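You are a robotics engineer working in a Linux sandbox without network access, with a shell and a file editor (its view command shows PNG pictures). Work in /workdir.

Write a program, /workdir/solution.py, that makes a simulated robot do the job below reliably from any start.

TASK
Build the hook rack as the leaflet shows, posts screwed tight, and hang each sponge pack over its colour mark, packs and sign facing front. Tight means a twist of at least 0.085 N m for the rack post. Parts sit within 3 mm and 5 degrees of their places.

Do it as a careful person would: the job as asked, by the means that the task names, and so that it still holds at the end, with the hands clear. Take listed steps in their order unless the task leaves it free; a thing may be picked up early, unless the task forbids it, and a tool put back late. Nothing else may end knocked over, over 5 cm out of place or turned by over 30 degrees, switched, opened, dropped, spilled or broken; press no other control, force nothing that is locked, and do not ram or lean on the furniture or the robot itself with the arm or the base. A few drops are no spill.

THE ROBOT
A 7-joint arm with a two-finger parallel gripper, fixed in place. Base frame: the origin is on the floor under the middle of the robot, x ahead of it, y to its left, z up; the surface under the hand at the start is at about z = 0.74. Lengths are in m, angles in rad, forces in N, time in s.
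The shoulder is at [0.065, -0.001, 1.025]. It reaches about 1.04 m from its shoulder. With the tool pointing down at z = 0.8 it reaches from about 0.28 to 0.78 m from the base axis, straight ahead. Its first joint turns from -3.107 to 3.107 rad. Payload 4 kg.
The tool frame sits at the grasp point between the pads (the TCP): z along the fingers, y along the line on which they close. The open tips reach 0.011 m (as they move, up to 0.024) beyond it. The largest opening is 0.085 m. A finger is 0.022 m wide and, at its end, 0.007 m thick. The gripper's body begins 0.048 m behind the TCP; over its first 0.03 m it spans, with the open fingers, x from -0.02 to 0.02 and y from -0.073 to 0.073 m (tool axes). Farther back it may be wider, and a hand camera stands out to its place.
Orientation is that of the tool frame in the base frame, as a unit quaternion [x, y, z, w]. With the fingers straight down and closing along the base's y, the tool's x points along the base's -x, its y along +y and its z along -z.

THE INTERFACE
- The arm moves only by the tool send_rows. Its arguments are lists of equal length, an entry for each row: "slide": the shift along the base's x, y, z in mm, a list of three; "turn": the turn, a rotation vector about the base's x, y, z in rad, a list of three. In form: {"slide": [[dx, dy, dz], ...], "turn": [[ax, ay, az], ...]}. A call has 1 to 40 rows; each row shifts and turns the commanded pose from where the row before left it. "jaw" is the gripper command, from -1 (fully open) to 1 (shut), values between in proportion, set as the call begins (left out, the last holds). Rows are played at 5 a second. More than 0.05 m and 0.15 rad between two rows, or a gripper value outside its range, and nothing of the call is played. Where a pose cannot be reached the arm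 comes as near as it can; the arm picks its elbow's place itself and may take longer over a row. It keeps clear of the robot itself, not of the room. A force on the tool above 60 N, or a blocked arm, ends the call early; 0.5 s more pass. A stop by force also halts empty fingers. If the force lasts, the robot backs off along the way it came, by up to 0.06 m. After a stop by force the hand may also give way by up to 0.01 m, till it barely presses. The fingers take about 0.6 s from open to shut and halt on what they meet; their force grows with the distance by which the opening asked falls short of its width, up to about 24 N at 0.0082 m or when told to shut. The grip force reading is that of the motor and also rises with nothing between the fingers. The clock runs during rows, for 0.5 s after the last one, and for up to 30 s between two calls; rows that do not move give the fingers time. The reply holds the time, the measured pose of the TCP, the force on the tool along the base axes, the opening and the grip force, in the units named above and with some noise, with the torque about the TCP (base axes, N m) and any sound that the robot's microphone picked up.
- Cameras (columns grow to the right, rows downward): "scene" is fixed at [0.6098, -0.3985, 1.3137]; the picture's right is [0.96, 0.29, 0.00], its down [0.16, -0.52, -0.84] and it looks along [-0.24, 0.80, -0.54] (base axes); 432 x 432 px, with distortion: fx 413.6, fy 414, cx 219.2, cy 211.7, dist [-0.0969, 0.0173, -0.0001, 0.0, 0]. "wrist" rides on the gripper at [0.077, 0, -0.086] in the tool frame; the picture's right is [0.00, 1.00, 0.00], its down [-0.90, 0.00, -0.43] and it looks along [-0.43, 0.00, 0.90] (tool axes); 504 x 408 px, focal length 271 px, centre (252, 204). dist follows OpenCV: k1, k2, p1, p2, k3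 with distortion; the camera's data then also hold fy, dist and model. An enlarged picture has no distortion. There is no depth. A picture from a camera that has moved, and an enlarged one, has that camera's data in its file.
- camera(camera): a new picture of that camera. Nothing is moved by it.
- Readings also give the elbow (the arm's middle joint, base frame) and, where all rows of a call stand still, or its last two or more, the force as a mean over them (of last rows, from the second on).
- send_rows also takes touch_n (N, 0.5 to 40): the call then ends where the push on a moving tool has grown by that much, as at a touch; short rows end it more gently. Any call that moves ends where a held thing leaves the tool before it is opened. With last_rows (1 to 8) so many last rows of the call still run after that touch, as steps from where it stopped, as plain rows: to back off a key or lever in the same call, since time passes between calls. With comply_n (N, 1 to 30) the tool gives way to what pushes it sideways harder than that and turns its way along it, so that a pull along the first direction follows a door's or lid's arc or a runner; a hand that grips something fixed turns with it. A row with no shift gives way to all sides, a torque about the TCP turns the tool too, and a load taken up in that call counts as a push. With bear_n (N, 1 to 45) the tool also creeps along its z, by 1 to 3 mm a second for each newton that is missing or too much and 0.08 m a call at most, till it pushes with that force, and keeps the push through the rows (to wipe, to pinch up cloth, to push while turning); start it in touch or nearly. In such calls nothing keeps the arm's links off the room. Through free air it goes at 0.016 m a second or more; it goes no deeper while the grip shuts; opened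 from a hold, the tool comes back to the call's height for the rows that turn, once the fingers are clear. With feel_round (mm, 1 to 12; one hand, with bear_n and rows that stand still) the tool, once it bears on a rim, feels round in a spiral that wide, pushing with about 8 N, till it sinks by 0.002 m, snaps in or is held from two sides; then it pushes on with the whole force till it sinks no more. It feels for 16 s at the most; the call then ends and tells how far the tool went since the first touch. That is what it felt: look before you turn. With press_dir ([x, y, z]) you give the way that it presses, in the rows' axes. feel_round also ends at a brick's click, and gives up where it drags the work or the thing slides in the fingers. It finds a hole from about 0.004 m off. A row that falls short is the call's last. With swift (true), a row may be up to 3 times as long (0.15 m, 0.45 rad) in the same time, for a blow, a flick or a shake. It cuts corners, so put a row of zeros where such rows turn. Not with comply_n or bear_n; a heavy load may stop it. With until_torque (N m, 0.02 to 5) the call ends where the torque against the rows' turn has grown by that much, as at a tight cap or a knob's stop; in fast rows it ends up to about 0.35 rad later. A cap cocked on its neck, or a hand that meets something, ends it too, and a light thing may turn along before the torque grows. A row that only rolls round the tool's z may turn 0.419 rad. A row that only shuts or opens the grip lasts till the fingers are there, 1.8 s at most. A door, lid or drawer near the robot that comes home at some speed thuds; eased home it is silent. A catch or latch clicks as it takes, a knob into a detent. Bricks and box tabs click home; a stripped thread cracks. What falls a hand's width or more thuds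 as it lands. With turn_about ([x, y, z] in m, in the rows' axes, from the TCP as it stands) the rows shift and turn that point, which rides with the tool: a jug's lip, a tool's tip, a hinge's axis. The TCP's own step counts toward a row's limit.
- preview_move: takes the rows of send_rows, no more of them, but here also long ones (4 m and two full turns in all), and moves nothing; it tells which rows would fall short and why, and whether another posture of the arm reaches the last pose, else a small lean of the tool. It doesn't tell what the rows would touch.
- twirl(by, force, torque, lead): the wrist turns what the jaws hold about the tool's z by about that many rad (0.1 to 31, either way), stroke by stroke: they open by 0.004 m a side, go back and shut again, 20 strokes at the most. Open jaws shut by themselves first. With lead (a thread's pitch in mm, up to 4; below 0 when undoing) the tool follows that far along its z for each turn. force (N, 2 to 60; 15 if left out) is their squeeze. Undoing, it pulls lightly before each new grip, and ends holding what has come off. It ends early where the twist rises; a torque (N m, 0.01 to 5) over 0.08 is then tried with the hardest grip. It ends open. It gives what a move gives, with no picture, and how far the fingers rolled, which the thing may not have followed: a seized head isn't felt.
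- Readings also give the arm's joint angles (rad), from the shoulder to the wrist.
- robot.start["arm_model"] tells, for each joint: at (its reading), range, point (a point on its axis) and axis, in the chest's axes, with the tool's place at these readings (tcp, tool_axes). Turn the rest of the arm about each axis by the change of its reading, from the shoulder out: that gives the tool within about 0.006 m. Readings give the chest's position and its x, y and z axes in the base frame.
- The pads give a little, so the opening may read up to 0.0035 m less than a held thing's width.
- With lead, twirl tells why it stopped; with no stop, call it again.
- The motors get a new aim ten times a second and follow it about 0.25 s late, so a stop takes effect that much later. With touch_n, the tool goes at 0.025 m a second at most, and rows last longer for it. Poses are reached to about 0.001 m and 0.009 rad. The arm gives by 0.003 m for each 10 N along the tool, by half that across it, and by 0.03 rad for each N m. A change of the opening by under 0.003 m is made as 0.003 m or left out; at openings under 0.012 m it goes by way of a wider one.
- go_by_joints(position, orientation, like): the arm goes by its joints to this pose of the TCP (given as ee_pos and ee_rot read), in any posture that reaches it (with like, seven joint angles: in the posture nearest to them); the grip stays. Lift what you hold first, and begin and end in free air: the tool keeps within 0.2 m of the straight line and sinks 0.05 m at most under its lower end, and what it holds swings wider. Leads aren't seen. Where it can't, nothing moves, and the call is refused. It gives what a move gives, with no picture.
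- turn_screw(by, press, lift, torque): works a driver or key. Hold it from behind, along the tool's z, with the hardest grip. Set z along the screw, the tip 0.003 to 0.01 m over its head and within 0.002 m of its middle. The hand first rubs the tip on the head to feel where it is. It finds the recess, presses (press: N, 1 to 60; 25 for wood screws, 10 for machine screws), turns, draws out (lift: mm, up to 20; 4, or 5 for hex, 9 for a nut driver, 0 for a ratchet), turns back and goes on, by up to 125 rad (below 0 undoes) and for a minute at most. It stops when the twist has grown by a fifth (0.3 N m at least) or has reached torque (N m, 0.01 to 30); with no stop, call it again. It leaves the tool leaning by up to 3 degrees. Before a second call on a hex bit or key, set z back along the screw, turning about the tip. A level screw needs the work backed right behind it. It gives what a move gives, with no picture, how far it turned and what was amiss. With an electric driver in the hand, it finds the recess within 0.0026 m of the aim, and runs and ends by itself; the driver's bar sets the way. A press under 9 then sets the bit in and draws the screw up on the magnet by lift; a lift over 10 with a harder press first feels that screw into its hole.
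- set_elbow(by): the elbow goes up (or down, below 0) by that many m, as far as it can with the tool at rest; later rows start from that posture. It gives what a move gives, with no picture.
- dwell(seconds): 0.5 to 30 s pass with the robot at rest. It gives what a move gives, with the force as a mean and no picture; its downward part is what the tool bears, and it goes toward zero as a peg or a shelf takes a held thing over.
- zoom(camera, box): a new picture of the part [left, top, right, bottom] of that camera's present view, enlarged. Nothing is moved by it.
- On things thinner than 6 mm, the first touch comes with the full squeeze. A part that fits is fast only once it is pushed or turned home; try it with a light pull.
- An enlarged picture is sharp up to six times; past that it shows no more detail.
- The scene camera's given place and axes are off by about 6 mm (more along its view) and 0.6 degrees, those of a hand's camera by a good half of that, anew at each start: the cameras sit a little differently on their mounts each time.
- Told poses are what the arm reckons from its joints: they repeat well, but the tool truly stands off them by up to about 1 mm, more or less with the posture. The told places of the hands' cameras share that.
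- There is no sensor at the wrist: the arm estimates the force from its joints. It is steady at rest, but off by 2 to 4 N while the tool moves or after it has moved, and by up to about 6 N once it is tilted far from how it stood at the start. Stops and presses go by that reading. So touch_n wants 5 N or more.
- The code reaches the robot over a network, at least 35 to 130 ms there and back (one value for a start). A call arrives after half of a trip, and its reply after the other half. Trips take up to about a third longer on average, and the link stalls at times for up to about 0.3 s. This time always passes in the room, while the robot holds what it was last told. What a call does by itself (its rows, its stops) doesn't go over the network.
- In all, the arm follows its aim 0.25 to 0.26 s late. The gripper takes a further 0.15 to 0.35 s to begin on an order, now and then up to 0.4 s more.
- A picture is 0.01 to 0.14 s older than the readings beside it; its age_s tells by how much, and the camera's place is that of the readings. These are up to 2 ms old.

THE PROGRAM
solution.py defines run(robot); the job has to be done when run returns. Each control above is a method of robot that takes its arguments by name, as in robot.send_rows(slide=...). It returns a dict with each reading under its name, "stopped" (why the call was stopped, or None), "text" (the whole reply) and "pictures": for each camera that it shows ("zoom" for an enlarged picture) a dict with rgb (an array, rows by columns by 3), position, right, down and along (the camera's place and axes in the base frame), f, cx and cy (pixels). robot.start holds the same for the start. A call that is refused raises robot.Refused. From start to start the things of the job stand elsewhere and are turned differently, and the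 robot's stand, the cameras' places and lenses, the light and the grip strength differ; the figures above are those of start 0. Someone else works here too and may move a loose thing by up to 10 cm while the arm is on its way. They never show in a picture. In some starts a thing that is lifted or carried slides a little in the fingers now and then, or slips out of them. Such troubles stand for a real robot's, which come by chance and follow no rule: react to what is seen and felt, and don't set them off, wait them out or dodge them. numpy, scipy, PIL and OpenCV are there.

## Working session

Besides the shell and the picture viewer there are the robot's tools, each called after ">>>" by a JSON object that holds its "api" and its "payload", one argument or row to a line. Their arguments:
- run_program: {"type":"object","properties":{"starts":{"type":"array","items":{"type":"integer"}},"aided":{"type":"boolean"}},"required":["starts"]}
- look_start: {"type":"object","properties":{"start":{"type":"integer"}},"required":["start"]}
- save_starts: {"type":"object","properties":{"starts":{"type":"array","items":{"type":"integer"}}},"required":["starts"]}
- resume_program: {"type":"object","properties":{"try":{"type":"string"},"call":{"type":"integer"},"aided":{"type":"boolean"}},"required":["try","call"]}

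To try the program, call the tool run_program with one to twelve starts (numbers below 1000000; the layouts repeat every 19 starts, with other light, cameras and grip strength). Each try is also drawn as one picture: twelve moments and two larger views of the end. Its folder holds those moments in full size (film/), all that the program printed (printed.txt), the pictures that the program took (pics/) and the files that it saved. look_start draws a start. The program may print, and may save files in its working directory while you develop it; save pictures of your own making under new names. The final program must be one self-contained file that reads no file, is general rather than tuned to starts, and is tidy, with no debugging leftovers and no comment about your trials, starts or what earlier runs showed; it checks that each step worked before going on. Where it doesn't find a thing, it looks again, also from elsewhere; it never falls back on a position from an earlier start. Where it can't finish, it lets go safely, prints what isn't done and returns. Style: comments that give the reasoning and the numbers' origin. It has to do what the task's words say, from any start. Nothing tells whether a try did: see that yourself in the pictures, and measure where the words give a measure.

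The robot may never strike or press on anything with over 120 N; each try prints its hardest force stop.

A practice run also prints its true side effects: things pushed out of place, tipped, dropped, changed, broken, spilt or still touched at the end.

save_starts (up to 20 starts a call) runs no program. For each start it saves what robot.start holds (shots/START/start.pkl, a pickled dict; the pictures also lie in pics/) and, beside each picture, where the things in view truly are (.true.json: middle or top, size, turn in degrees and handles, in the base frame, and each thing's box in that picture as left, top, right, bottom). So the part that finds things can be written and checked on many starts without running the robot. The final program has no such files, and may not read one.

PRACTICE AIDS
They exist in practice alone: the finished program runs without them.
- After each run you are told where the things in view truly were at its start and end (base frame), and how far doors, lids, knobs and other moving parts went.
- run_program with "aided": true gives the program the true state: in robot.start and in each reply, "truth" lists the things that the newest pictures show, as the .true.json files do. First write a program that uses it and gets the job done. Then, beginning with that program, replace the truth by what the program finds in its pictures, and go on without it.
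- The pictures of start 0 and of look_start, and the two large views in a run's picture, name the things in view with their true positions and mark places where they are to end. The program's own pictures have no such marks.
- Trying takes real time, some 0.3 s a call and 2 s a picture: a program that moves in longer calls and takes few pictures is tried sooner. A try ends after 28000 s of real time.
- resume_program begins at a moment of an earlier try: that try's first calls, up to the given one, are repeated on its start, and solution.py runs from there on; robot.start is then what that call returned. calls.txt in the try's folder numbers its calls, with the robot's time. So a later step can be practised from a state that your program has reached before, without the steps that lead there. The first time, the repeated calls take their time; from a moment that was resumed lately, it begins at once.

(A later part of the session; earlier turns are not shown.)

View /workdir/view/a.png

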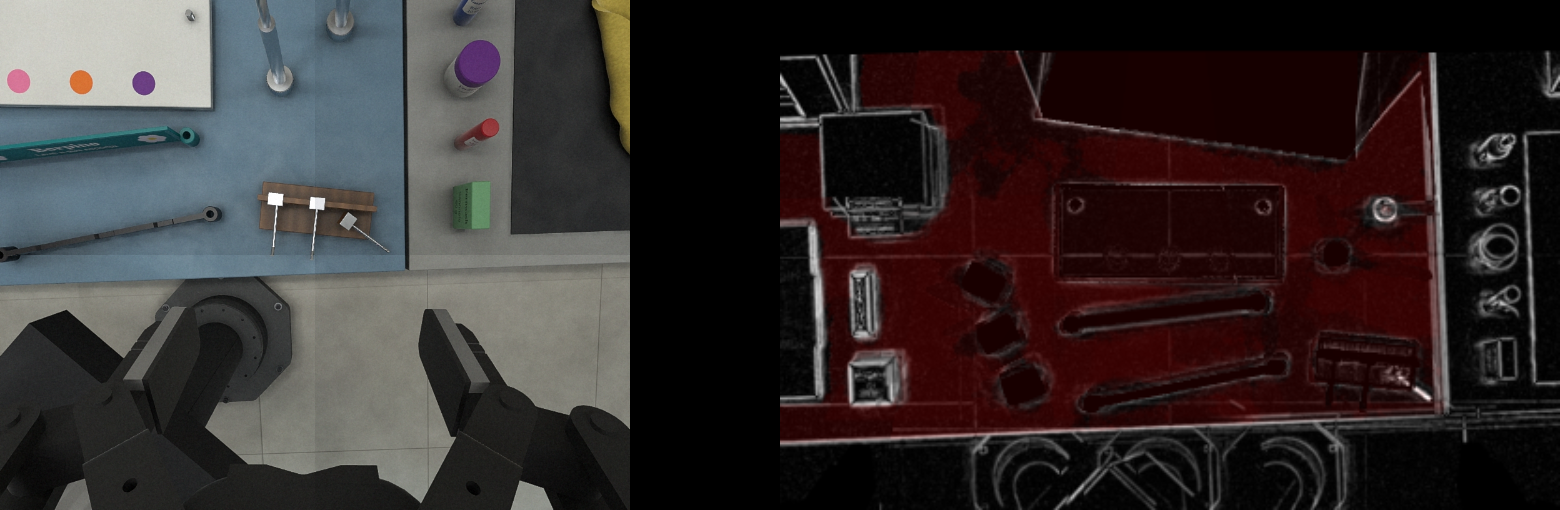

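```bash
cd /workdir && wc -l src/*.py tools/* && cat src/a_head.py src/b_shape.py src/c_models.py
```

```text
    85 src/a_head.py
   135 src/b_shape.py
    77 src/c_models.py
   161 src/d_vision.py
   178 src/e_find.py
   165 src/f_arm.py
   254 src/g_scene.py
   568 src/h_job.py
    39 src/y_debug.py
    16 src/z_run.py
     2 tools/build.sh
     6 tools/cal.pkl
    45 tools/cal0.py
    14 tools/cal1.py
    47 tools/dev.py
    21 tools/dims.py
    36 tools/dims2.py
    85 tools/explib.py
    20 tools/handv.py
    30 tools/meas.py
    19 tools/meas2.py
    14 tools/mont.py
    24 tools/rect0.py
     9 tools/resume.sh
    50 tools/synth.py
  2100 total
"""Build the hook rack: posts, notched bar, hooks, sponge packs, sign.

The wrist camera is first calibrated on the rack's base. The parts are then found by matching
models of their edges to its pictures. Each part is measured closely before it is gripped, once
more in the fingers before it is fitted, and again after it has been let go.

Lengths are in mm and angles in rad unless a name or a comment says otherwise. A pose is a
4 x 4 matrix in the robot's base frame.
"""
import itertools
from functools import cached_property, lru_cache

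import cv2
import numpy as np
from scipy.spatial.transform import Rotation

X, Y, Z = np.eye(3)
DEG = np.pi / 180
TABLE = 740.0  # height of the work surface, as given with the robot


class Trouble(Exception):
    """A step didn't work out. The caller looks afresh and tries again."""


# ---------------------------------------------------------------- poses

def unit(v):
    return v / np.maximum(np.linalg.norm(v, axis=-1, keepdims=True), 1e-9)


def cross(a, b):
    """As np.cross, which is slow for single vectors."""
    return np.array([a[1] * b[2] - a[2] * b[1], a[2] * b[0] - a[0] * b[2], a[0] * b[1] - a[1] * b[0]])


def pose(place=(0, 0, 0), axes=np.eye(3)):
    T = np.eye(4)
    T[:3, :3], T[:3, 3] = axes, place
    return T


def shift(x=0.0, y=0.0, z=0.0):
    return pose((x, y, z))


def turn(vector, about=(0, 0, 0)):
    """The rotation by a rotation vector about a point."""
    R = cv2.Rodrigues(np.asarray(vector, float))[0]
    return pose(about - R @ about, R)


def rotvec(T):
    return Rotation.from_matrix(T[:3, :3]).as_rotvec()


def inv(T):
    return pose(-T[:3, :3].T @ T[:3, 3], T[:3, :3].T)


def apply(T, points):
    return np.asarray(points, float) @ T[:3, :3].T + T[:3, 3]


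def frame(z, y):
    """Axes (as columns) with the given z, and with y as near to the given one as can be."""
    x = unit(np.cross(y, z))
    return np.column_stack([x, np.cross(unit(z), x), unit(z)])


def heading(angle):
    return np.array([np.cos(angle), np.sin(angle), 0.0])


def bearing(v):
    return np.arctan2(v[1], v[0])


def wrap(angle):
    return (angle + np.pi) % (2 * np.pi) - np.pi


def angle_between(a, b):
    return np.arccos(np.clip(unit(a) @ unit(b), -1, 1))


# ---------------------------------------------------------------- shapes

def box(xs, ys, zs):
    """A solid between the given limits: its pose, its half sizes, and whether it is round."""
    limits = np.sort(np.array([xs, ys, zs], float))
    return pose(limits.mean(1)), np.diff(limits)[:, 0] / 2, False


def rod(a, b, radius):
    """A cylinder from a to b. With a pair for the radius it is a beam of those half sizes."""
    a, b = np.array(a, float), np.array(b, float)
    along = unit(b - a)
    axes = frame(along, np.cross(along, X) if abs(along[0]) < 0.9 else Y)
    half = [*np.broadcast_to(radius, 2), np.linalg.norm(b - a) / 2]
    return pose((a + b) / 2, axes), np.array(half), np.isscalar(radius)


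def line(*corners, step=2.5):
    """Samples of a chain of straight edges, as rows of place and direction."""
    rows = []
    for a, b in zip(np.array(corners, float), np.array(corners[1:], float)):
        n = max(1, round(np.linalg.norm(b - a) / step))
        rows += [[*(a + (b - a) * (i + 0.5) / n), *unit(b - a)] for i in range(n)]
    return np.array(rows)


def circle(middle, radius, axis=Z, step=1.5):
    u, v, _ = frame(axis, Y if abs(axis[1]) < 0.9 else X).T
    a = np.linspace(0, 2 * np.pi, max(8, round(2 * np.pi * radius / step)), endpoint=False)[:, None]
    return np.hstack([middle + radius * (np.cos(a) * u + np.sin(a) * v),
                      np.cos(a) * v - np.sin(a) * u])


class Shape:
    """A union of boxes and cylinders, with further edges (holes, print) drawn on it."""

    def __init__(self, solids, drawn=(), step=2.5):
        self.solids, self.drawn, self.step = list(solids), list(drawn), step
        self.axes = np.array([s[0][:3, :3] for s in solids])
        self.middle = np.array([s[0][:3, 3] for s in solids])
        self.half = np.array([s[1] for s in solids])[:, None]
        self.round = np.array([s[2] for s in solids])[:, None]

    def moved(self, T):
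        return Shape([(T @ P, half, is_round) for P, half, is_round in self.solids])

    def __add__(self, other):
        return Shape(self.solids + other.solids)

    def local(self, points):
        return (points - self.middle[:, None]) @ self.axes

    def distance(self, points):
        """How far each point lies outside the shape (below 0: inside)."""
        p = np.abs(self.local(points))
        radial = np.hypot(p[..., 0], p[..., 1])
        p[..., 0] = np.where(self.round, radial, p[..., 0])
        p[..., 1] *= ~self.round
        p -= self.half
        outside = np.maximum(p, 0)
        deepest = np.maximum(np.maximum(p[..., 0], p[..., 1]), p[..., 2])
        return (np.sqrt(np.einsum("...i,...i", outside, outside)) + np.minimum(deepest, 0)).min(0)

    def hides(self, points, eye, grow):
        """Which points the shape, grown by that much, hides from the eye."""
        p = self.local(points)
        d = self.local(eye[None]) - p + 1e-9
        half = np.maximum(self.half + grow, 0.05)
        a, b = (-half - p) / d, (half - p) / d
        enter, leave = np.minimum(a, b).max(-1), np.maximum(a, b).min(-1)
        dd, pd = (d[..., :2] ** 2).sum(-1), (p[..., :2] * d[..., :2]).sum(-1)
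        root = pd ** 2 - dd * ((p[..., :2] ** 2).sum(-1) - half[..., 0] ** 2)
        width = np.sqrt(np.maximum(root, 0))
        enter = np.where(self.round, np.maximum(enter, (-pd - width) / dd), enter)
        leave = np.where(self.round, np.minimum(leave, (-pd + width) / dd), leave)
        return (np.maximum(enter, 0) < np.minimum(leave, 1)).any(0)

    @cached_property
    def corners(self):
        signs = np.array(list(itertools.product((-1, 1), repeat=3)))
        ring = np.array([[*heading(a)[:2], z] for a in np.arange(12) * np.pi / 6 for z in (-1, 1)])
        return np.vstack([apply(P, half * (ring if is_round else signs))
                          for P, half, is_round in self.solids])

    @cached_property
    def cloud(self):
        """Points over the surface, close enough that no finger fits between them."""
        clouds = []
        for P, half, is_round in self.solids:
            ticks = [np.linspace(-h, h, 2 + int(h / max(self.step, 2))) for h in half]
            p = np.stack(np.meshgrid(*ticks), -1).reshape(-1, 3)
            p = p[(np.abs(p) >= half - 1e-6).any(1)]
            if is_round:
                p[:, :2] *= half[0] / np.maximum(np.hypot(p[:, :1], p[:, 1:2]), half[0])
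            clouds.append(apply(P, p))
        return np.vstack(clouds)

    @cached_property
    def creases(self):
        """The edges that don't depend on the viewpoint."""
        rows = []
        for P, half, is_round in self.solids:
            if is_round:
                rows += [circle(apply(P, side * half * Z), half[0], P[:3, 2]) for side in (-1, 1)]
                continue
            for k, a, b in itertools.product(range(3), (-1, 1), (-1, 1)):
                ends = np.roll([[-1, a, b], [1, a, b]], k, axis=1) * half
                rows.append(line(*apply(P, ends), step=self.step))
        edges = np.vstack(rows)
        # Of eight points round a true edge two or six are inside; round a flat seam four are.
        u = unit(np.cross(edges[:, 3:], [0.31, 0.57, 0.76]))
        v = np.cross(edges[:, 3:], u)
        inside = sum(self.distance(edges[:, :3] + 0.2 * (np.cos(a) * u + np.sin(a) * v)) < 0
                     for a in np.arange(8) * np.pi / 4)
        return np.vstack([edges[(inside != 4) & (inside != 8)], *self.drawn])

    @cached_property
    def spines(self):
        """Samples along the cylinders' axes, as rows of place, direction and radius."""
        rows = [np.zeros((0, 7))]
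        for P, half, is_round in self.solids:
            if is_round:
                axis = line(*apply(P, [-half * Z, half * Z]), step=min(self.step, 2.5))
                rows.append(np.column_stack([axis, np.full(len(axis), half[0])]))
        return np.vstack(rows)

    def edges(self, eye):
        """The edges that show from a point, with the cylinders' outlines."""
        place, along, radius = self.spines[:, :3], self.spines[:, 3:6], self.spines[:, 6:]
        aside = unit(np.cross(along, place - eye)) * radius
        edges = np.vstack([self.creases, np.hstack([place + aside, along]),
                           np.hstack([place - aside, along])])
        return edges[~self.hides(edges[:, :3], eye, -0.2)]


# ---------------------------------------------------------------- the parts and the hand
# Sizes were measured in rectified close-ups. Each part's frame has z up and y to the back, as
# the part sits in the finished rack, and its origin in the middle of the face that it rests on.

PLATE = 12.0                        # thickness of the base
STUDS = ((-125, 35), (125, 35))     # M8, 10 mm high
MARKS = (-70, 0, 70)                # x of the colour marks, and of the notches above them
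MARK_Y, MARK_RADIUS = -35, 12.9
SHOULDER, POST_HEIGHT = 120.0, 157.0
BAR_HEIGHT, NOTCH_FLOOR = 18.0, 15.0
ROD_Z, BEND_Y, HOOK_TIP = -13.9, -54.3, (0, -63.1, -8.1)
RAIL = 40.0                         # height of the rail on which the hooks wait in their holder
HOLE_Z = 74.0                       # the 10 mm hole in a pack's tab


def rings(height):
    solids = [rod((x, 0, 0), (x, 0, height), 8.7) for x, _ in STUDS]
    return solids, [circle((x, 0, z), 4.5, step=1) for x, _ in STUDS for z in (0, height)]


def bar_shape():
    solids, drawn = rings(BAR_HEIGHT)
    solids.append(box((-117, 117), (-3, 3), (0, NOTCH_FLOOR)))
    limits = [-117, *[x + side * 11.7 for x in MARKS for side in (-1, 1)], 117]
    solids += [box(xs, (-3, 3), (NOTCH_FLOOR, BAR_HEIGHT)) for xs in zip(limits[::2], limits[1::2])]
    drawn += [line((x + side * 8.6, -3, NOTCH_FLOOR), (x + side * 8.6, 3, NOTCH_FLOOR), step=1)
              for x in MARKS for side in (-1, 1)]
    return Shape(solids, drawn, step=3)


BASE = Shape([box((-145, 145), (-60, 60), (0, PLATE))]
             + [rod((x, y, PLATE), (x, y, PLATE + 9), 3.9) for x, y in STUDS],
             [circle((x, MARK_Y, PLATE + 0.2), MARK_RADIUS, step=2) for x in MARKS], step=6)
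POST = Shape([rod((0, 0, 0), (0, 0, 14), 15), rod((0, 0, 14), (0, 0, SHOULDER), 7),
              rod((0, 0, SHOULDER), (0, 0, 153), 4), rod((0, 0, 153), (0, 0, POST_HEIGHT), 2.5)])
BAR = bar_shape()
SIGN = Shape(rings(18)[0] + [box((-117.7, 117.7), (-2, 2), (4, 51.8))], rings(18)[1], step=4)
HOOK = Shape([box((-8, 8), (-6.3, 6.3), (0, 3)), box((-8, 8), (-6.3, -3.3), (-19, 0)),
              box((-8, 8), (3.3, 6.3), (-19, 0)), rod((0, -6.3, ROD_Z), (0, BEND_Y, ROD_Z), 1.75),
              rod((0, BEND_Y, ROD_Z), HOOK_TIP, 1.75)], step=1.5)
PACK = Shape([box((-22, 22), (-15, 15), (0, 60)), box((-18, 18), (-0.75, 0.75), (60, 90))],
             [circle((0, y, HOLE_Z), 5, Y, step=1.2) for y in (-0.75, 0.75)])
HOLDER = Shape([box((-65, 65), (-35, 20), (0, 12)), box((-65, 65), (-3, 3), (12, RAIL))], step=4)
LEAFLET = Shape([rod((0, 0, 0), (0, 192, 265), (210, 1))], step=6)
LEAFLET_FOOT = Shape([rod((0, 0, 0), (0, 58, 80), (210, 1))], step=6)  # what pictures of the table show of it


def fingertip(opening):
    """How far the tips reach beyond the TCP: 11 mm when open, more as the 57.5 mm links swing in."""
    return np.sqrt(57.5 ** 2 - (opening / 2 - 5.7) ** 2) - 33.0


def pads(opening):
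    tip = fingertip(opening)
    return [box((-11, 11), (side * opening / 2, side * (opening / 2 + 7)), (tip - 37.5, tip))
            for side in (-1, 1)]


@lru_cache(None)
def hand(opening):
    """The gripper, its cameras and the wrist in the tool frame, sized from scene pictures."""
    tip, y = fingertip(opening), opening / 2
    solids = pads(opening)
    for s in (-1, 1):
        solids += [box((-7, 7), (s * y, s * (y + 13)), (tip - 37.5, tip - 8)),
                   rod((0, s * (y + 8), tip - 40), (0, s * (y + 25), tip - 52), (14, 7)),
                   rod((0, s * (y + 7.5), tip - 45), (0, s * 13, -77), (20, 6.5)),
                   rod((0, s * (y + 25), tip - 52), (0, s * (54 + y / 4), -68 - y / 2), (14, 8))]
    return Shape(solids + [box((-20, 20), (-38, 38), (-80, -48)),
                           box((-20, 20), (-60, 60), (-98, -70)),
                           rod((0, 0, -90), (0, 0, -200), 39),
                           rod((0, 0, -200), (0, 0, -360), 46),
                           box((-56, -30), (-16, 16), (-120, -82)),
                           box((35, 98), (-18, 18), (-125, -82)),
                           box((35, 75), (-46, 46), (-165, -138))])
```

```bash
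cd /workdir && cat src/d_vision.py src/e_find.py
```

```text
# ---------------------------------------------------------------- measuring in pictures

class View:
    """A picture with its camera's pose, and the hand that stood in its way."""

    def __init__(self, picture, mount=np.eye(4), tool=None, opening=85):
        self.rgb = np.asarray(picture["rgb"], np.float32)
        self.told = pose(1000 * np.array(picture["position"]),
                         frame(np.array(picture["along"]), np.array(picture["down"])))
        self.focal = picture["f"]
        self.centre = np.array([picture["cx"], picture["cy"]]) - 0.5
        self.tool, self.opening, self.blurs = tool, opening, {}
        self.remount(mount)

    def remount(self, mount):
        self.camera = self.told @ mount
        self.eye = self.camera[:3, 3]

    def project(self, points):
        """Pixels, and depths along the view."""
        p = (points - self.eye) @ self.camera[:3, :3]
        depth = np.maximum(p[..., 2], 1.0)
        return self.centre + self.focal * p[..., :2] / depth[..., None], depth

    def contains(self, points, border=3):
        pixels, _ = self.project(points)
        return ((pixels > border) & (pixels < np.array(self.rgb.shape[1::-1]) - 1 - border)).all(-1)

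    def rays(self, pixels=None):
        if pixels is None:
            pixels = np.dstack(np.meshgrid(*map(np.arange, self.rgb.shape[1::-1])))
        rays = np.concatenate([(pixels - self.centre) / self.focal, np.ones_like(pixels[..., :1])], -1)
        return unit(rays) @ self.camera[:3, :3].T

    def on_plane(self, pixels, height):
        rays = self.rays(pixels)
        return self.eye + rays * (height - self.eye[2]) / np.minimum(rays[..., 2:], -1e-3)

    def silhouette(self, shape, grow=0):
        """The pixels that a shape covers, with a rim of so many more."""
        mask = np.zeros(self.rgb.shape[:2], np.uint8)
        for solid in shape.solids:
            pixels, depth = self.project(Shape([solid]).corners)
            if depth.min() > 1:
                cv2.fillConvexPoly(mask, cv2.convexHull(np.int32(np.clip(pixels.round(), -9999, 9999))), 1)
        return cv2.dilate(mask, np.ones((2 * grow + 1,) * 2)) > 0

    @cached_property
    def open(self):
        """The pixels that the hand leaves free."""
        return ~self.silhouette(Shape(hand(round(self.opening)).solids[:11]).moved(self.tool), 3)

    def colours(self, points, blur=0.0):
        """The colours at a two-dimensional array of points; blur is in pixels."""
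        level = int(np.clip(np.round(np.log2(max(blur, 0.1) / 0.7)), -1, 3))
        if level not in self.blurs:
            self.blurs[level] = cv2.GaussianBlur(self.rgb, (0, 0), 0.7 * 2.0 ** level)
        pixels = self.project(points)[0].astype(np.float32)
        return cv2.remap(self.blurs[level], pixels, None, cv2.INTER_LINEAR,
                         borderMode=cv2.BORDER_REPLICATE)

    def shows(self, points, others=None):
        """Which points lie in the picture with neither the hand nor the other things before them."""
        seen = self.contains(points)
        if self.tool is not None and seen.any():
            back = inv(self.tool)
            fingers = Shape(hand(round(self.opening)).solids[:12])
            seen[seen] = ~fingers.hides(apply(back, points[seen]), apply(back, self.eye), 1.0)
        if others is not None and seen.any():
            seen[seen] = ~others.hides(points[seen], self.eye, -0.3)
        return seen

    def edges(self, shape, T, others=None):
        """A shape's edges that show here, in the shape's own frame."""
        edges = shape.edges(apply(inv(T), self.eye))
        points = apply(T, edges[:, :3])
        side_on = np.linalg.norm(np.cross(edges[:, 3:] @ T[:3, :3].T, unit(points - self.eye)), axis=1)
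        return edges[self.shows(points, others) & (side_on > 0.2)]

    def seek(self, edges, T, reach):
        """Look across each edge, within reach, for the picture's own edge.

        Gives the points, the directions searched, the offsets found, and their weights (0 to 1).
        """
        points, along = apply(T, edges[:, :3]), edges[:, 3:] @ T[:3, :3].T
        across = unit(np.cross(along, points - self.eye))
        pixel = np.median(self.project(points)[1]) / self.focal
        reach = max(reach, 1.5 * pixel)
        offsets = np.linspace(-1.4, 1.4, 15) * reach
        step = offsets[1] - offsets[0]
        grid = points[:, None] + offsets[:, None] * across[:, None]
        # Three lines side by side average the grain away.
        profile = sum(self.colours(grid + side * max(step, pixel) * along[:, None], 0.6 * step / pixel)
                      for side in (-1.5, 0, 1.5)) / 3
        slope = np.linalg.norm(profile[:, 2:] - profile[:, :-2], axis=2) * max(1, 0.7 * pixel / step)
        left, mid, right = slope[:, :-2], slope[:, 1:-1], slope[:, 2:]
        peak = (mid >= left) & (mid > right)
        where = offsets[2:-2] + step * (right - left) / np.maximum(4 * mid - 2 * left - 2 * right, 1e-6) * peak
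        # Faint edges of shiny parts must count nearly as much as their glaring highlights.
        merit = peak * mid ** 2 / (mid ** 2 + EDGE_CONTRAST ** 2) * np.exp(-(where / reach) ** 2)
        best = np.arange(len(points)), merit.argmax(1)
        return points, across, where[best], merit[best]


EDGE_CONTRAST = 10.0  # grey levels; grain stays under about a third of it


def twist_rows(points, across, about):
    """How offsets across edges change with a small shift and a small turn about a point."""
    return np.hstack([across, np.cross(points - about, across)])


def nudge(twist, about):
    return pose(twist[:3]) @ turn(twist[3:], about)


def fit(shape, T, views, slack, reaches=(4, 2, 1, 0.5), others=None, axes=np.eye(3), about=None):
    """Refine a pose on the edges in the views.

    slack tells how far the pose may be off: three shifts in mm and three turns in degrees, along
    the given axes, about the given point. Gives the pose and the share of edges that matched.
    """
    about = apply(T, shape.corners.mean(0)) if about is None else about
    scale = np.kron(np.eye(2), axes) * np.array(slack) * [1, 1, 1, DEG, DEG, DEG]
    start, state = T, np.zeros(6)
    for reach in reaches:
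        seen = [(view, view.edges(shape, T, others)) for view in views]
        seen = [(view, edges) for view, edges in seen if len(edges) > 5]
        if not seen:
            return T, 0.0
        for _ in range(3):
            points, across, offset, weight = map(np.concatenate, zip(*[v.seek(e, T, reach) for v, e in seen]))
            rows = twist_rows(points, across, about + (scale @ state)[:3]) @ scale
            # Neighbouring samples err alike, so each counts as if it were off by the whole reach.
            weighted = rows.T * weight / max(reach, 0.7) ** 2
            state += np.linalg.solve(weighted @ rows + np.eye(6), weighted @ offset - state)
            T = nudge(scale @ state, about) @ start
    return T, match(shape, T, views, others)


def best_fit(shape, guesses, *arguments):
    """The best fit from several guesses. The first is the likeliest, so the others must beat it clearly."""
    fits = [fit(shape, T, *arguments) for T in guesses]
    return fits[np.argmax([score + 0.03 * (i == 0) for i, (_, score) in enumerate(fits)])]


def match(shape, T, views, others=None):
    """The share of a shape's edges that the views confirm, in place and in direction."""
    total, count = 0.0, 15
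    for view in views:
        edges = view.edges(shape, T, others)
        if len(edges) > 5:
            points, across, offset, weight = view.seek(edges, T, 0.7)
            pixel = np.median(view.project(points)[1]) / view.focal
            ways = np.stack([across, np.cross(across, unit(points - view.eye))], 1) * max(pixel, 0.3)
            points = (points + offset[:, None] * across)[:, None]
            slope = ((view.colours(points + ways, 0.7) - view.colours(points - ways, 0.7)) ** 2).sum(2)
            total += weight @ ((slope[:, 0] - slope[:, 1]) / (slope.sum(1) + 1))
            count += len(edges)
    return total / count

def find_base(view):
    """The base's pose, from its three marks: round spots on a pale ground, in a row."""
    pale = cv2.GaussianBlur(view.rgb.min(2), (0, 0), 0.7)
    spots = []
    for level in np.percentile(pale, 99) * np.linspace(0.9, 0.5, 5):
        for outline in cv2.findContours(np.uint8(pale < level), cv2.RETR_LIST, cv2.CHAIN_APPROX_NONE)[0]:
            rim = view.on_plane(outline[:, 0].astype(float), TABLE + PLATE)
            middle = rim.mean(0)
            radii = np.linalg.norm(rim - middle, axis=1)
            if (abs(radii.mean() - MARK_RADIUS) < 2.5 and radii.std() < 1.2
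                    and all(np.linalg.norm(middle - spot) > 10 for spot in spots)):
                spots.append(middle)
    found = [(None, 0.35)]
    for a, b, c in itertools.permutations(spots, 3):
        if abs(np.linalg.norm(c - a) - np.ptp(MARKS)) < 8 and np.linalg.norm(a + c - 2 * b) < 6:
            guess = pose(b - PLATE * Z) @ turn(Z * bearing(c - a)) @ shift(y=-MARK_Y)
            found.append(fit(BASE, guess, [view], (5, 5, 8, 0.5, 0.5, 2), (5, 3, 1.5)))
    return max(found, key=lambda f: f[1])[0]


def calibrate(views, fingers, base):
    """Find how the camera truly sits, and the base's pose.

    The views show the base from all round. Only its marks are used: a glaring plate looks larger
    than it is, but a spot keeps its middle. The view of the fingers ties the result to the pads.
    Gives the mount, the base's pose, and the share of edges that matched.
    """
    tip = fingertip(fingers.opening)
    outline = np.vstack([line((11, y, tip - 3), (-11, y, tip - 3), step=1) + [0, 0, 3, 0, 0, 0]
                         for y in np.array([-0.5, 0.5]) * fingers.opening]
                        + [line((-11, y, tip - 4), (-11, y, tip - 30), step=1)
                           for y in np.array([-0.5, 0.5]) * fingers.opening])
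    # The mount is off by some 4 mm and 0.4 degrees; the base lies level on the table.
    scale = np.array([4, 4, 4, *[0.4 * DEG] * 3, 10, 10, 1, 0.1 * DEG, 0.1 * DEG, 3 * DEG])
    start, state = pose((*base[:2, 3], TABLE)) @ turn(Z * bearing(base[:3, 0])), np.zeros(12)
    for reach in np.repeat((9, 6, 4, 2, 1, 0.5, 0.5), 3):
        twist = scale * state
        mount, base = nudge(twist[:6], np.zeros(3)), nudge(twist[6:], start[:3, 3]) @ start
        rows, offsets, weights = [], [], []
        for view in [*views, fingers]:
            view.remount(mount)
            on_base = view is not fingers
            points, across, offset, weight = (view.seek(np.vstack(BASE.drawn), base, reach) if on_base
                                              else view.seek(outline, view.tool, max(reach, 1)))
            by_mount = -twist_rows(points, across, view.eye) @ np.kron(np.eye(2), view.camera[:3, :3])
            rows.append(np.hstack([by_mount, on_base * twist_rows(points, across, base[:3, 3])]) * scale)
            offsets.append(offset)
            # The pads' edges can only be told apart once the marks have come close.
            weights.append(weight * (view.shows(points) if on_base else 2 * (reach <= 2)))
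        rows, offsets, weights = map(np.concatenate, (rows, offsets, weights))
        weighted = rows.T * weights / max(reach, 1) ** 2
        state += np.linalg.solve(weighted @ rows + np.eye(12), weighted @ offsets - state)
    return mount, base, match(BASE, base, views)


class Field:
    """What several views show above a patch of the table, as grids of level slices."""

    def __init__(self, views, middle, half, table_colour, step=2.5):
        """middle is a pose on the table and half the patch's extent along its x and y."""
        self.views, self.middle, self.step = views, middle, step
        ticks = [np.arange(-h, h, step) for h in half]
        self.grid = apply(middle, np.stack([*np.meshgrid(*ticks, indexing="ij"),
                                            np.zeros([len(t) for t in ticks])], -1)).astype(np.float32)
        self.slices, self.responses = {}, {}
        self.bare = [self.bare_table(view, table_colour) for view in views]
        self.features = [self.describe(view, bare) for view, bare in zip(views, self.bare)]

    @staticmethod
    def bare_table(view, colour):
        """Shade and glare change the table's brightness, but hardly its hue."""
        ratio = (cv2.GaussianBlur(view.rgb, (0, 0), 1) + 1) / colour
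        light = ratio.mean(2, keepdims=True)
        return ((np.abs(np.log(ratio / light)) < 0.13) & (light > 0.72) & (light < 1.45)).all(2)

    def describe(self, view, bare):
        """For each pixel: its edge (six numbers), whether it is bare table, whether it is of use.

        The edge is held as tt' - nn', where t runs along it and n across. With a direction d,
        d'(tt' - nn')d is then 1 for an edge along d, -1 for one across it, 0 on average for clutter.
        """
        rgb = cv2.GaussianBlur(view.rgb, (0, 0), 0.6)
        gx, gy = (cv2.Sobel(rgb, cv2.CV_32F, *order, scale=0.25) for order in ((1, 0), (0, 1)))
        cos, sin = (gx * gx - gy * gy).sum(2), (2 * gx * gy).sum(2)
        strength, angle = np.hypot(cos, sin), np.arctan2(sin, cos)[..., None] / 2
        rays = view.rays()
        n = unit(np.cross(rays, np.cos(angle) * view.camera[:3, 1] - np.sin(angle) * view.camera[:3, 0]))
        weight = strength / (strength + (1.5 * EDGE_CONTRAST) ** 2)
        features = np.dstack([weight[..., None] * (pairs(np.cross(rays, n)) - pairs(n)), bare, np.ones_like(bare)])
        pixel = (view.eye[2] - TABLE) / view.focal
        return cv2.GaussianBlur(np.float32(features * view.open[..., None]), (0, 0), 0.6 * self.step / pixel)

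    def explain(self, shape, T, flat=False):
        """Take a known thing out of the search. Of a flat one, which may carry others, only the edges."""
        for view, features, bare in zip(self.views, self.features, self.bare):
            covered = view.silhouette(shape.moved(T), 3)
            bare |= covered
            features[covered, 6] = 0.5 * features[covered, 7]
            if flat:
                covered = np.zeros(covered.shape, np.uint8)
                for pixel in view.project(apply(T, Shape(shape.solids, shape.drawn, 2).creases[:, :3]))[0]:
                    cv2.circle(covered, np.int32(np.clip(pixel.round(), -9, 999)), 4, 1, -1)
            features[covered > 0, :6] = 0
        self.slices.clear()

    def gather(self, images, height):
        """The sum of one image of each view, as they lie on the level at that height."""
        grid = self.grid + np.float32(height * Z)
        return sum(cv2.remap(image, view.project(grid)[0].astype(np.float32), None, cv2.INTER_LINEAR)
                   for view, image in zip(self.views, images))

    def response(self, height, wanted):
        """How well the views bear out a wanted feature, all over one level."""
        level = 3 * round(height / 3)
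        key = level, *np.round(4 * wanted)
        if level not in self.slices:
            total = self.gather(self.features, level)
            self.slices[level] = total[..., :7] / (total[..., 7:] + 0.7)
        if key not in self.responses:
            self.responses[key] = self.slices[level] @ np.float32(wanted)
        return self.responses[key]

    def search(self, shape, rest, count, period=2 * np.pi):
        """The likeliest poses of a shape that lies in a rest pose, anywhere, turned by up to period.

        Its edges should show, its body should hide the table, and the table should show round it.
        """
        rest = shift(*-apply(rest, shape.corners).mean(0)[:2]) @ rest
        pick = np.random.default_rng(0).choice
        eyes = apply(inv(rest), [130 * heading(a) + 400 * Z for a in np.arange(4) * np.pi / 2 + 0.6])
        edges = pick(np.vstack([shape.edges(eye) for eye in eyes]), 120)
        body = apply(rest, pick(shape.cloud, 300))
        around = (body + 22 * unit(np.random.default_rng(0).normal(size=body.shape) * [1, 1, 0])) * [1, 1, 0]
        around = around[np.linalg.norm((around[:, None] - body)[..., :2], axis=2).min(1) > 12]
        points = np.vstack([apply(rest, edges[:, :3]), body[:20], pick(around, 20)])
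        radius = np.linalg.norm(points[:, :2], axis=1).max()
        rim = int(radius / self.step) + 2
        rows, columns = self.grid.shape[:2]
        best, best_yaw = np.full((rows, columns), -np.inf, np.float32), np.zeros((rows, columns))
        for yaw in np.linspace(0, period, 1 + int(period * radius / (1.7 * self.step)), endpoint=False):
            R = turn(Z * yaw)[:3, :3]
            wanted = np.zeros((len(points), 7))
            wanted[:120, :6] = pairs(edges[:, 3:] @ (self.middle[:3, :3] @ R @ rest[:3, :3]).T) * [1, 1, 1, 2, 2, 2]
            wanted[120:, 6] = np.repeat([-1, 1], 20)
            total = np.zeros((rows + 2 * rim, columns + 2 * rim), np.float32)
            for (i, j, _), p, w in zip(rim - np.round(points @ R.T / self.step).astype(int), points, wanted):
                total[i:i + rows, j:j + columns] += self.response(p[2], w)
            total = total[rim:-rim, rim:-rim]
            best_yaw[total > best] = yaw
            best = np.maximum(best, total)
        self.responses.clear()
        peaks = np.argwhere(best == cv2.dilate(best, np.ones((5, 5))))
        peaks = sorted(map(tuple, peaks), key=lambda cell: -best[cell])[:count]
        return [pose(self.grid[cell], self.middle[:3, :3]) @ turn(Z * best_yaw[cell]) @ rest for cell in peaks]

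    def clutter(self):
        """Points on whatever else stands on the table: where hardly a view sees through to its top."""
        masks = [np.float32(np.dstack([bare & view.open, view.open])) for view, bare in zip(self.views, self.bare)]
        points, solid = [], np.ones(self.grid.shape[:2], np.uint8)
        for height in np.arange(0, CLUTTER_HEIGHT, 8):
            through, seen = np.moveaxis(self.gather(masks, height), 2, 0)
            solid = cv2.morphologyEx(solid & (through <= 0.2 * seen), cv2.MORPH_OPEN, np.ones((5, 5)))
            points.append(self.grid[::3, ::3][solid[::3, ::3] > 0] + (height + 8) * Z)
        return np.vstack(points)


CLUTTER_HEIGHT = 95  # the boxes and bottles round the work are all lower


def pairs(v):
    return v[..., [0, 1, 2, 0, 0, 1]] * v[..., [0, 1, 2, 1, 2, 2]]


def table_colour(views, base):
    """The colour that most of the ground round the base has."""
    ring = apply(base, [[(175, 90, 0) * heading(a) for a in np.linspace(0, 2 * np.pi, 90)]])
    return np.median(np.vstack([view.colours(ring, 1)[0][view.shows(ring[0])] for view in views]), axis=0)
```

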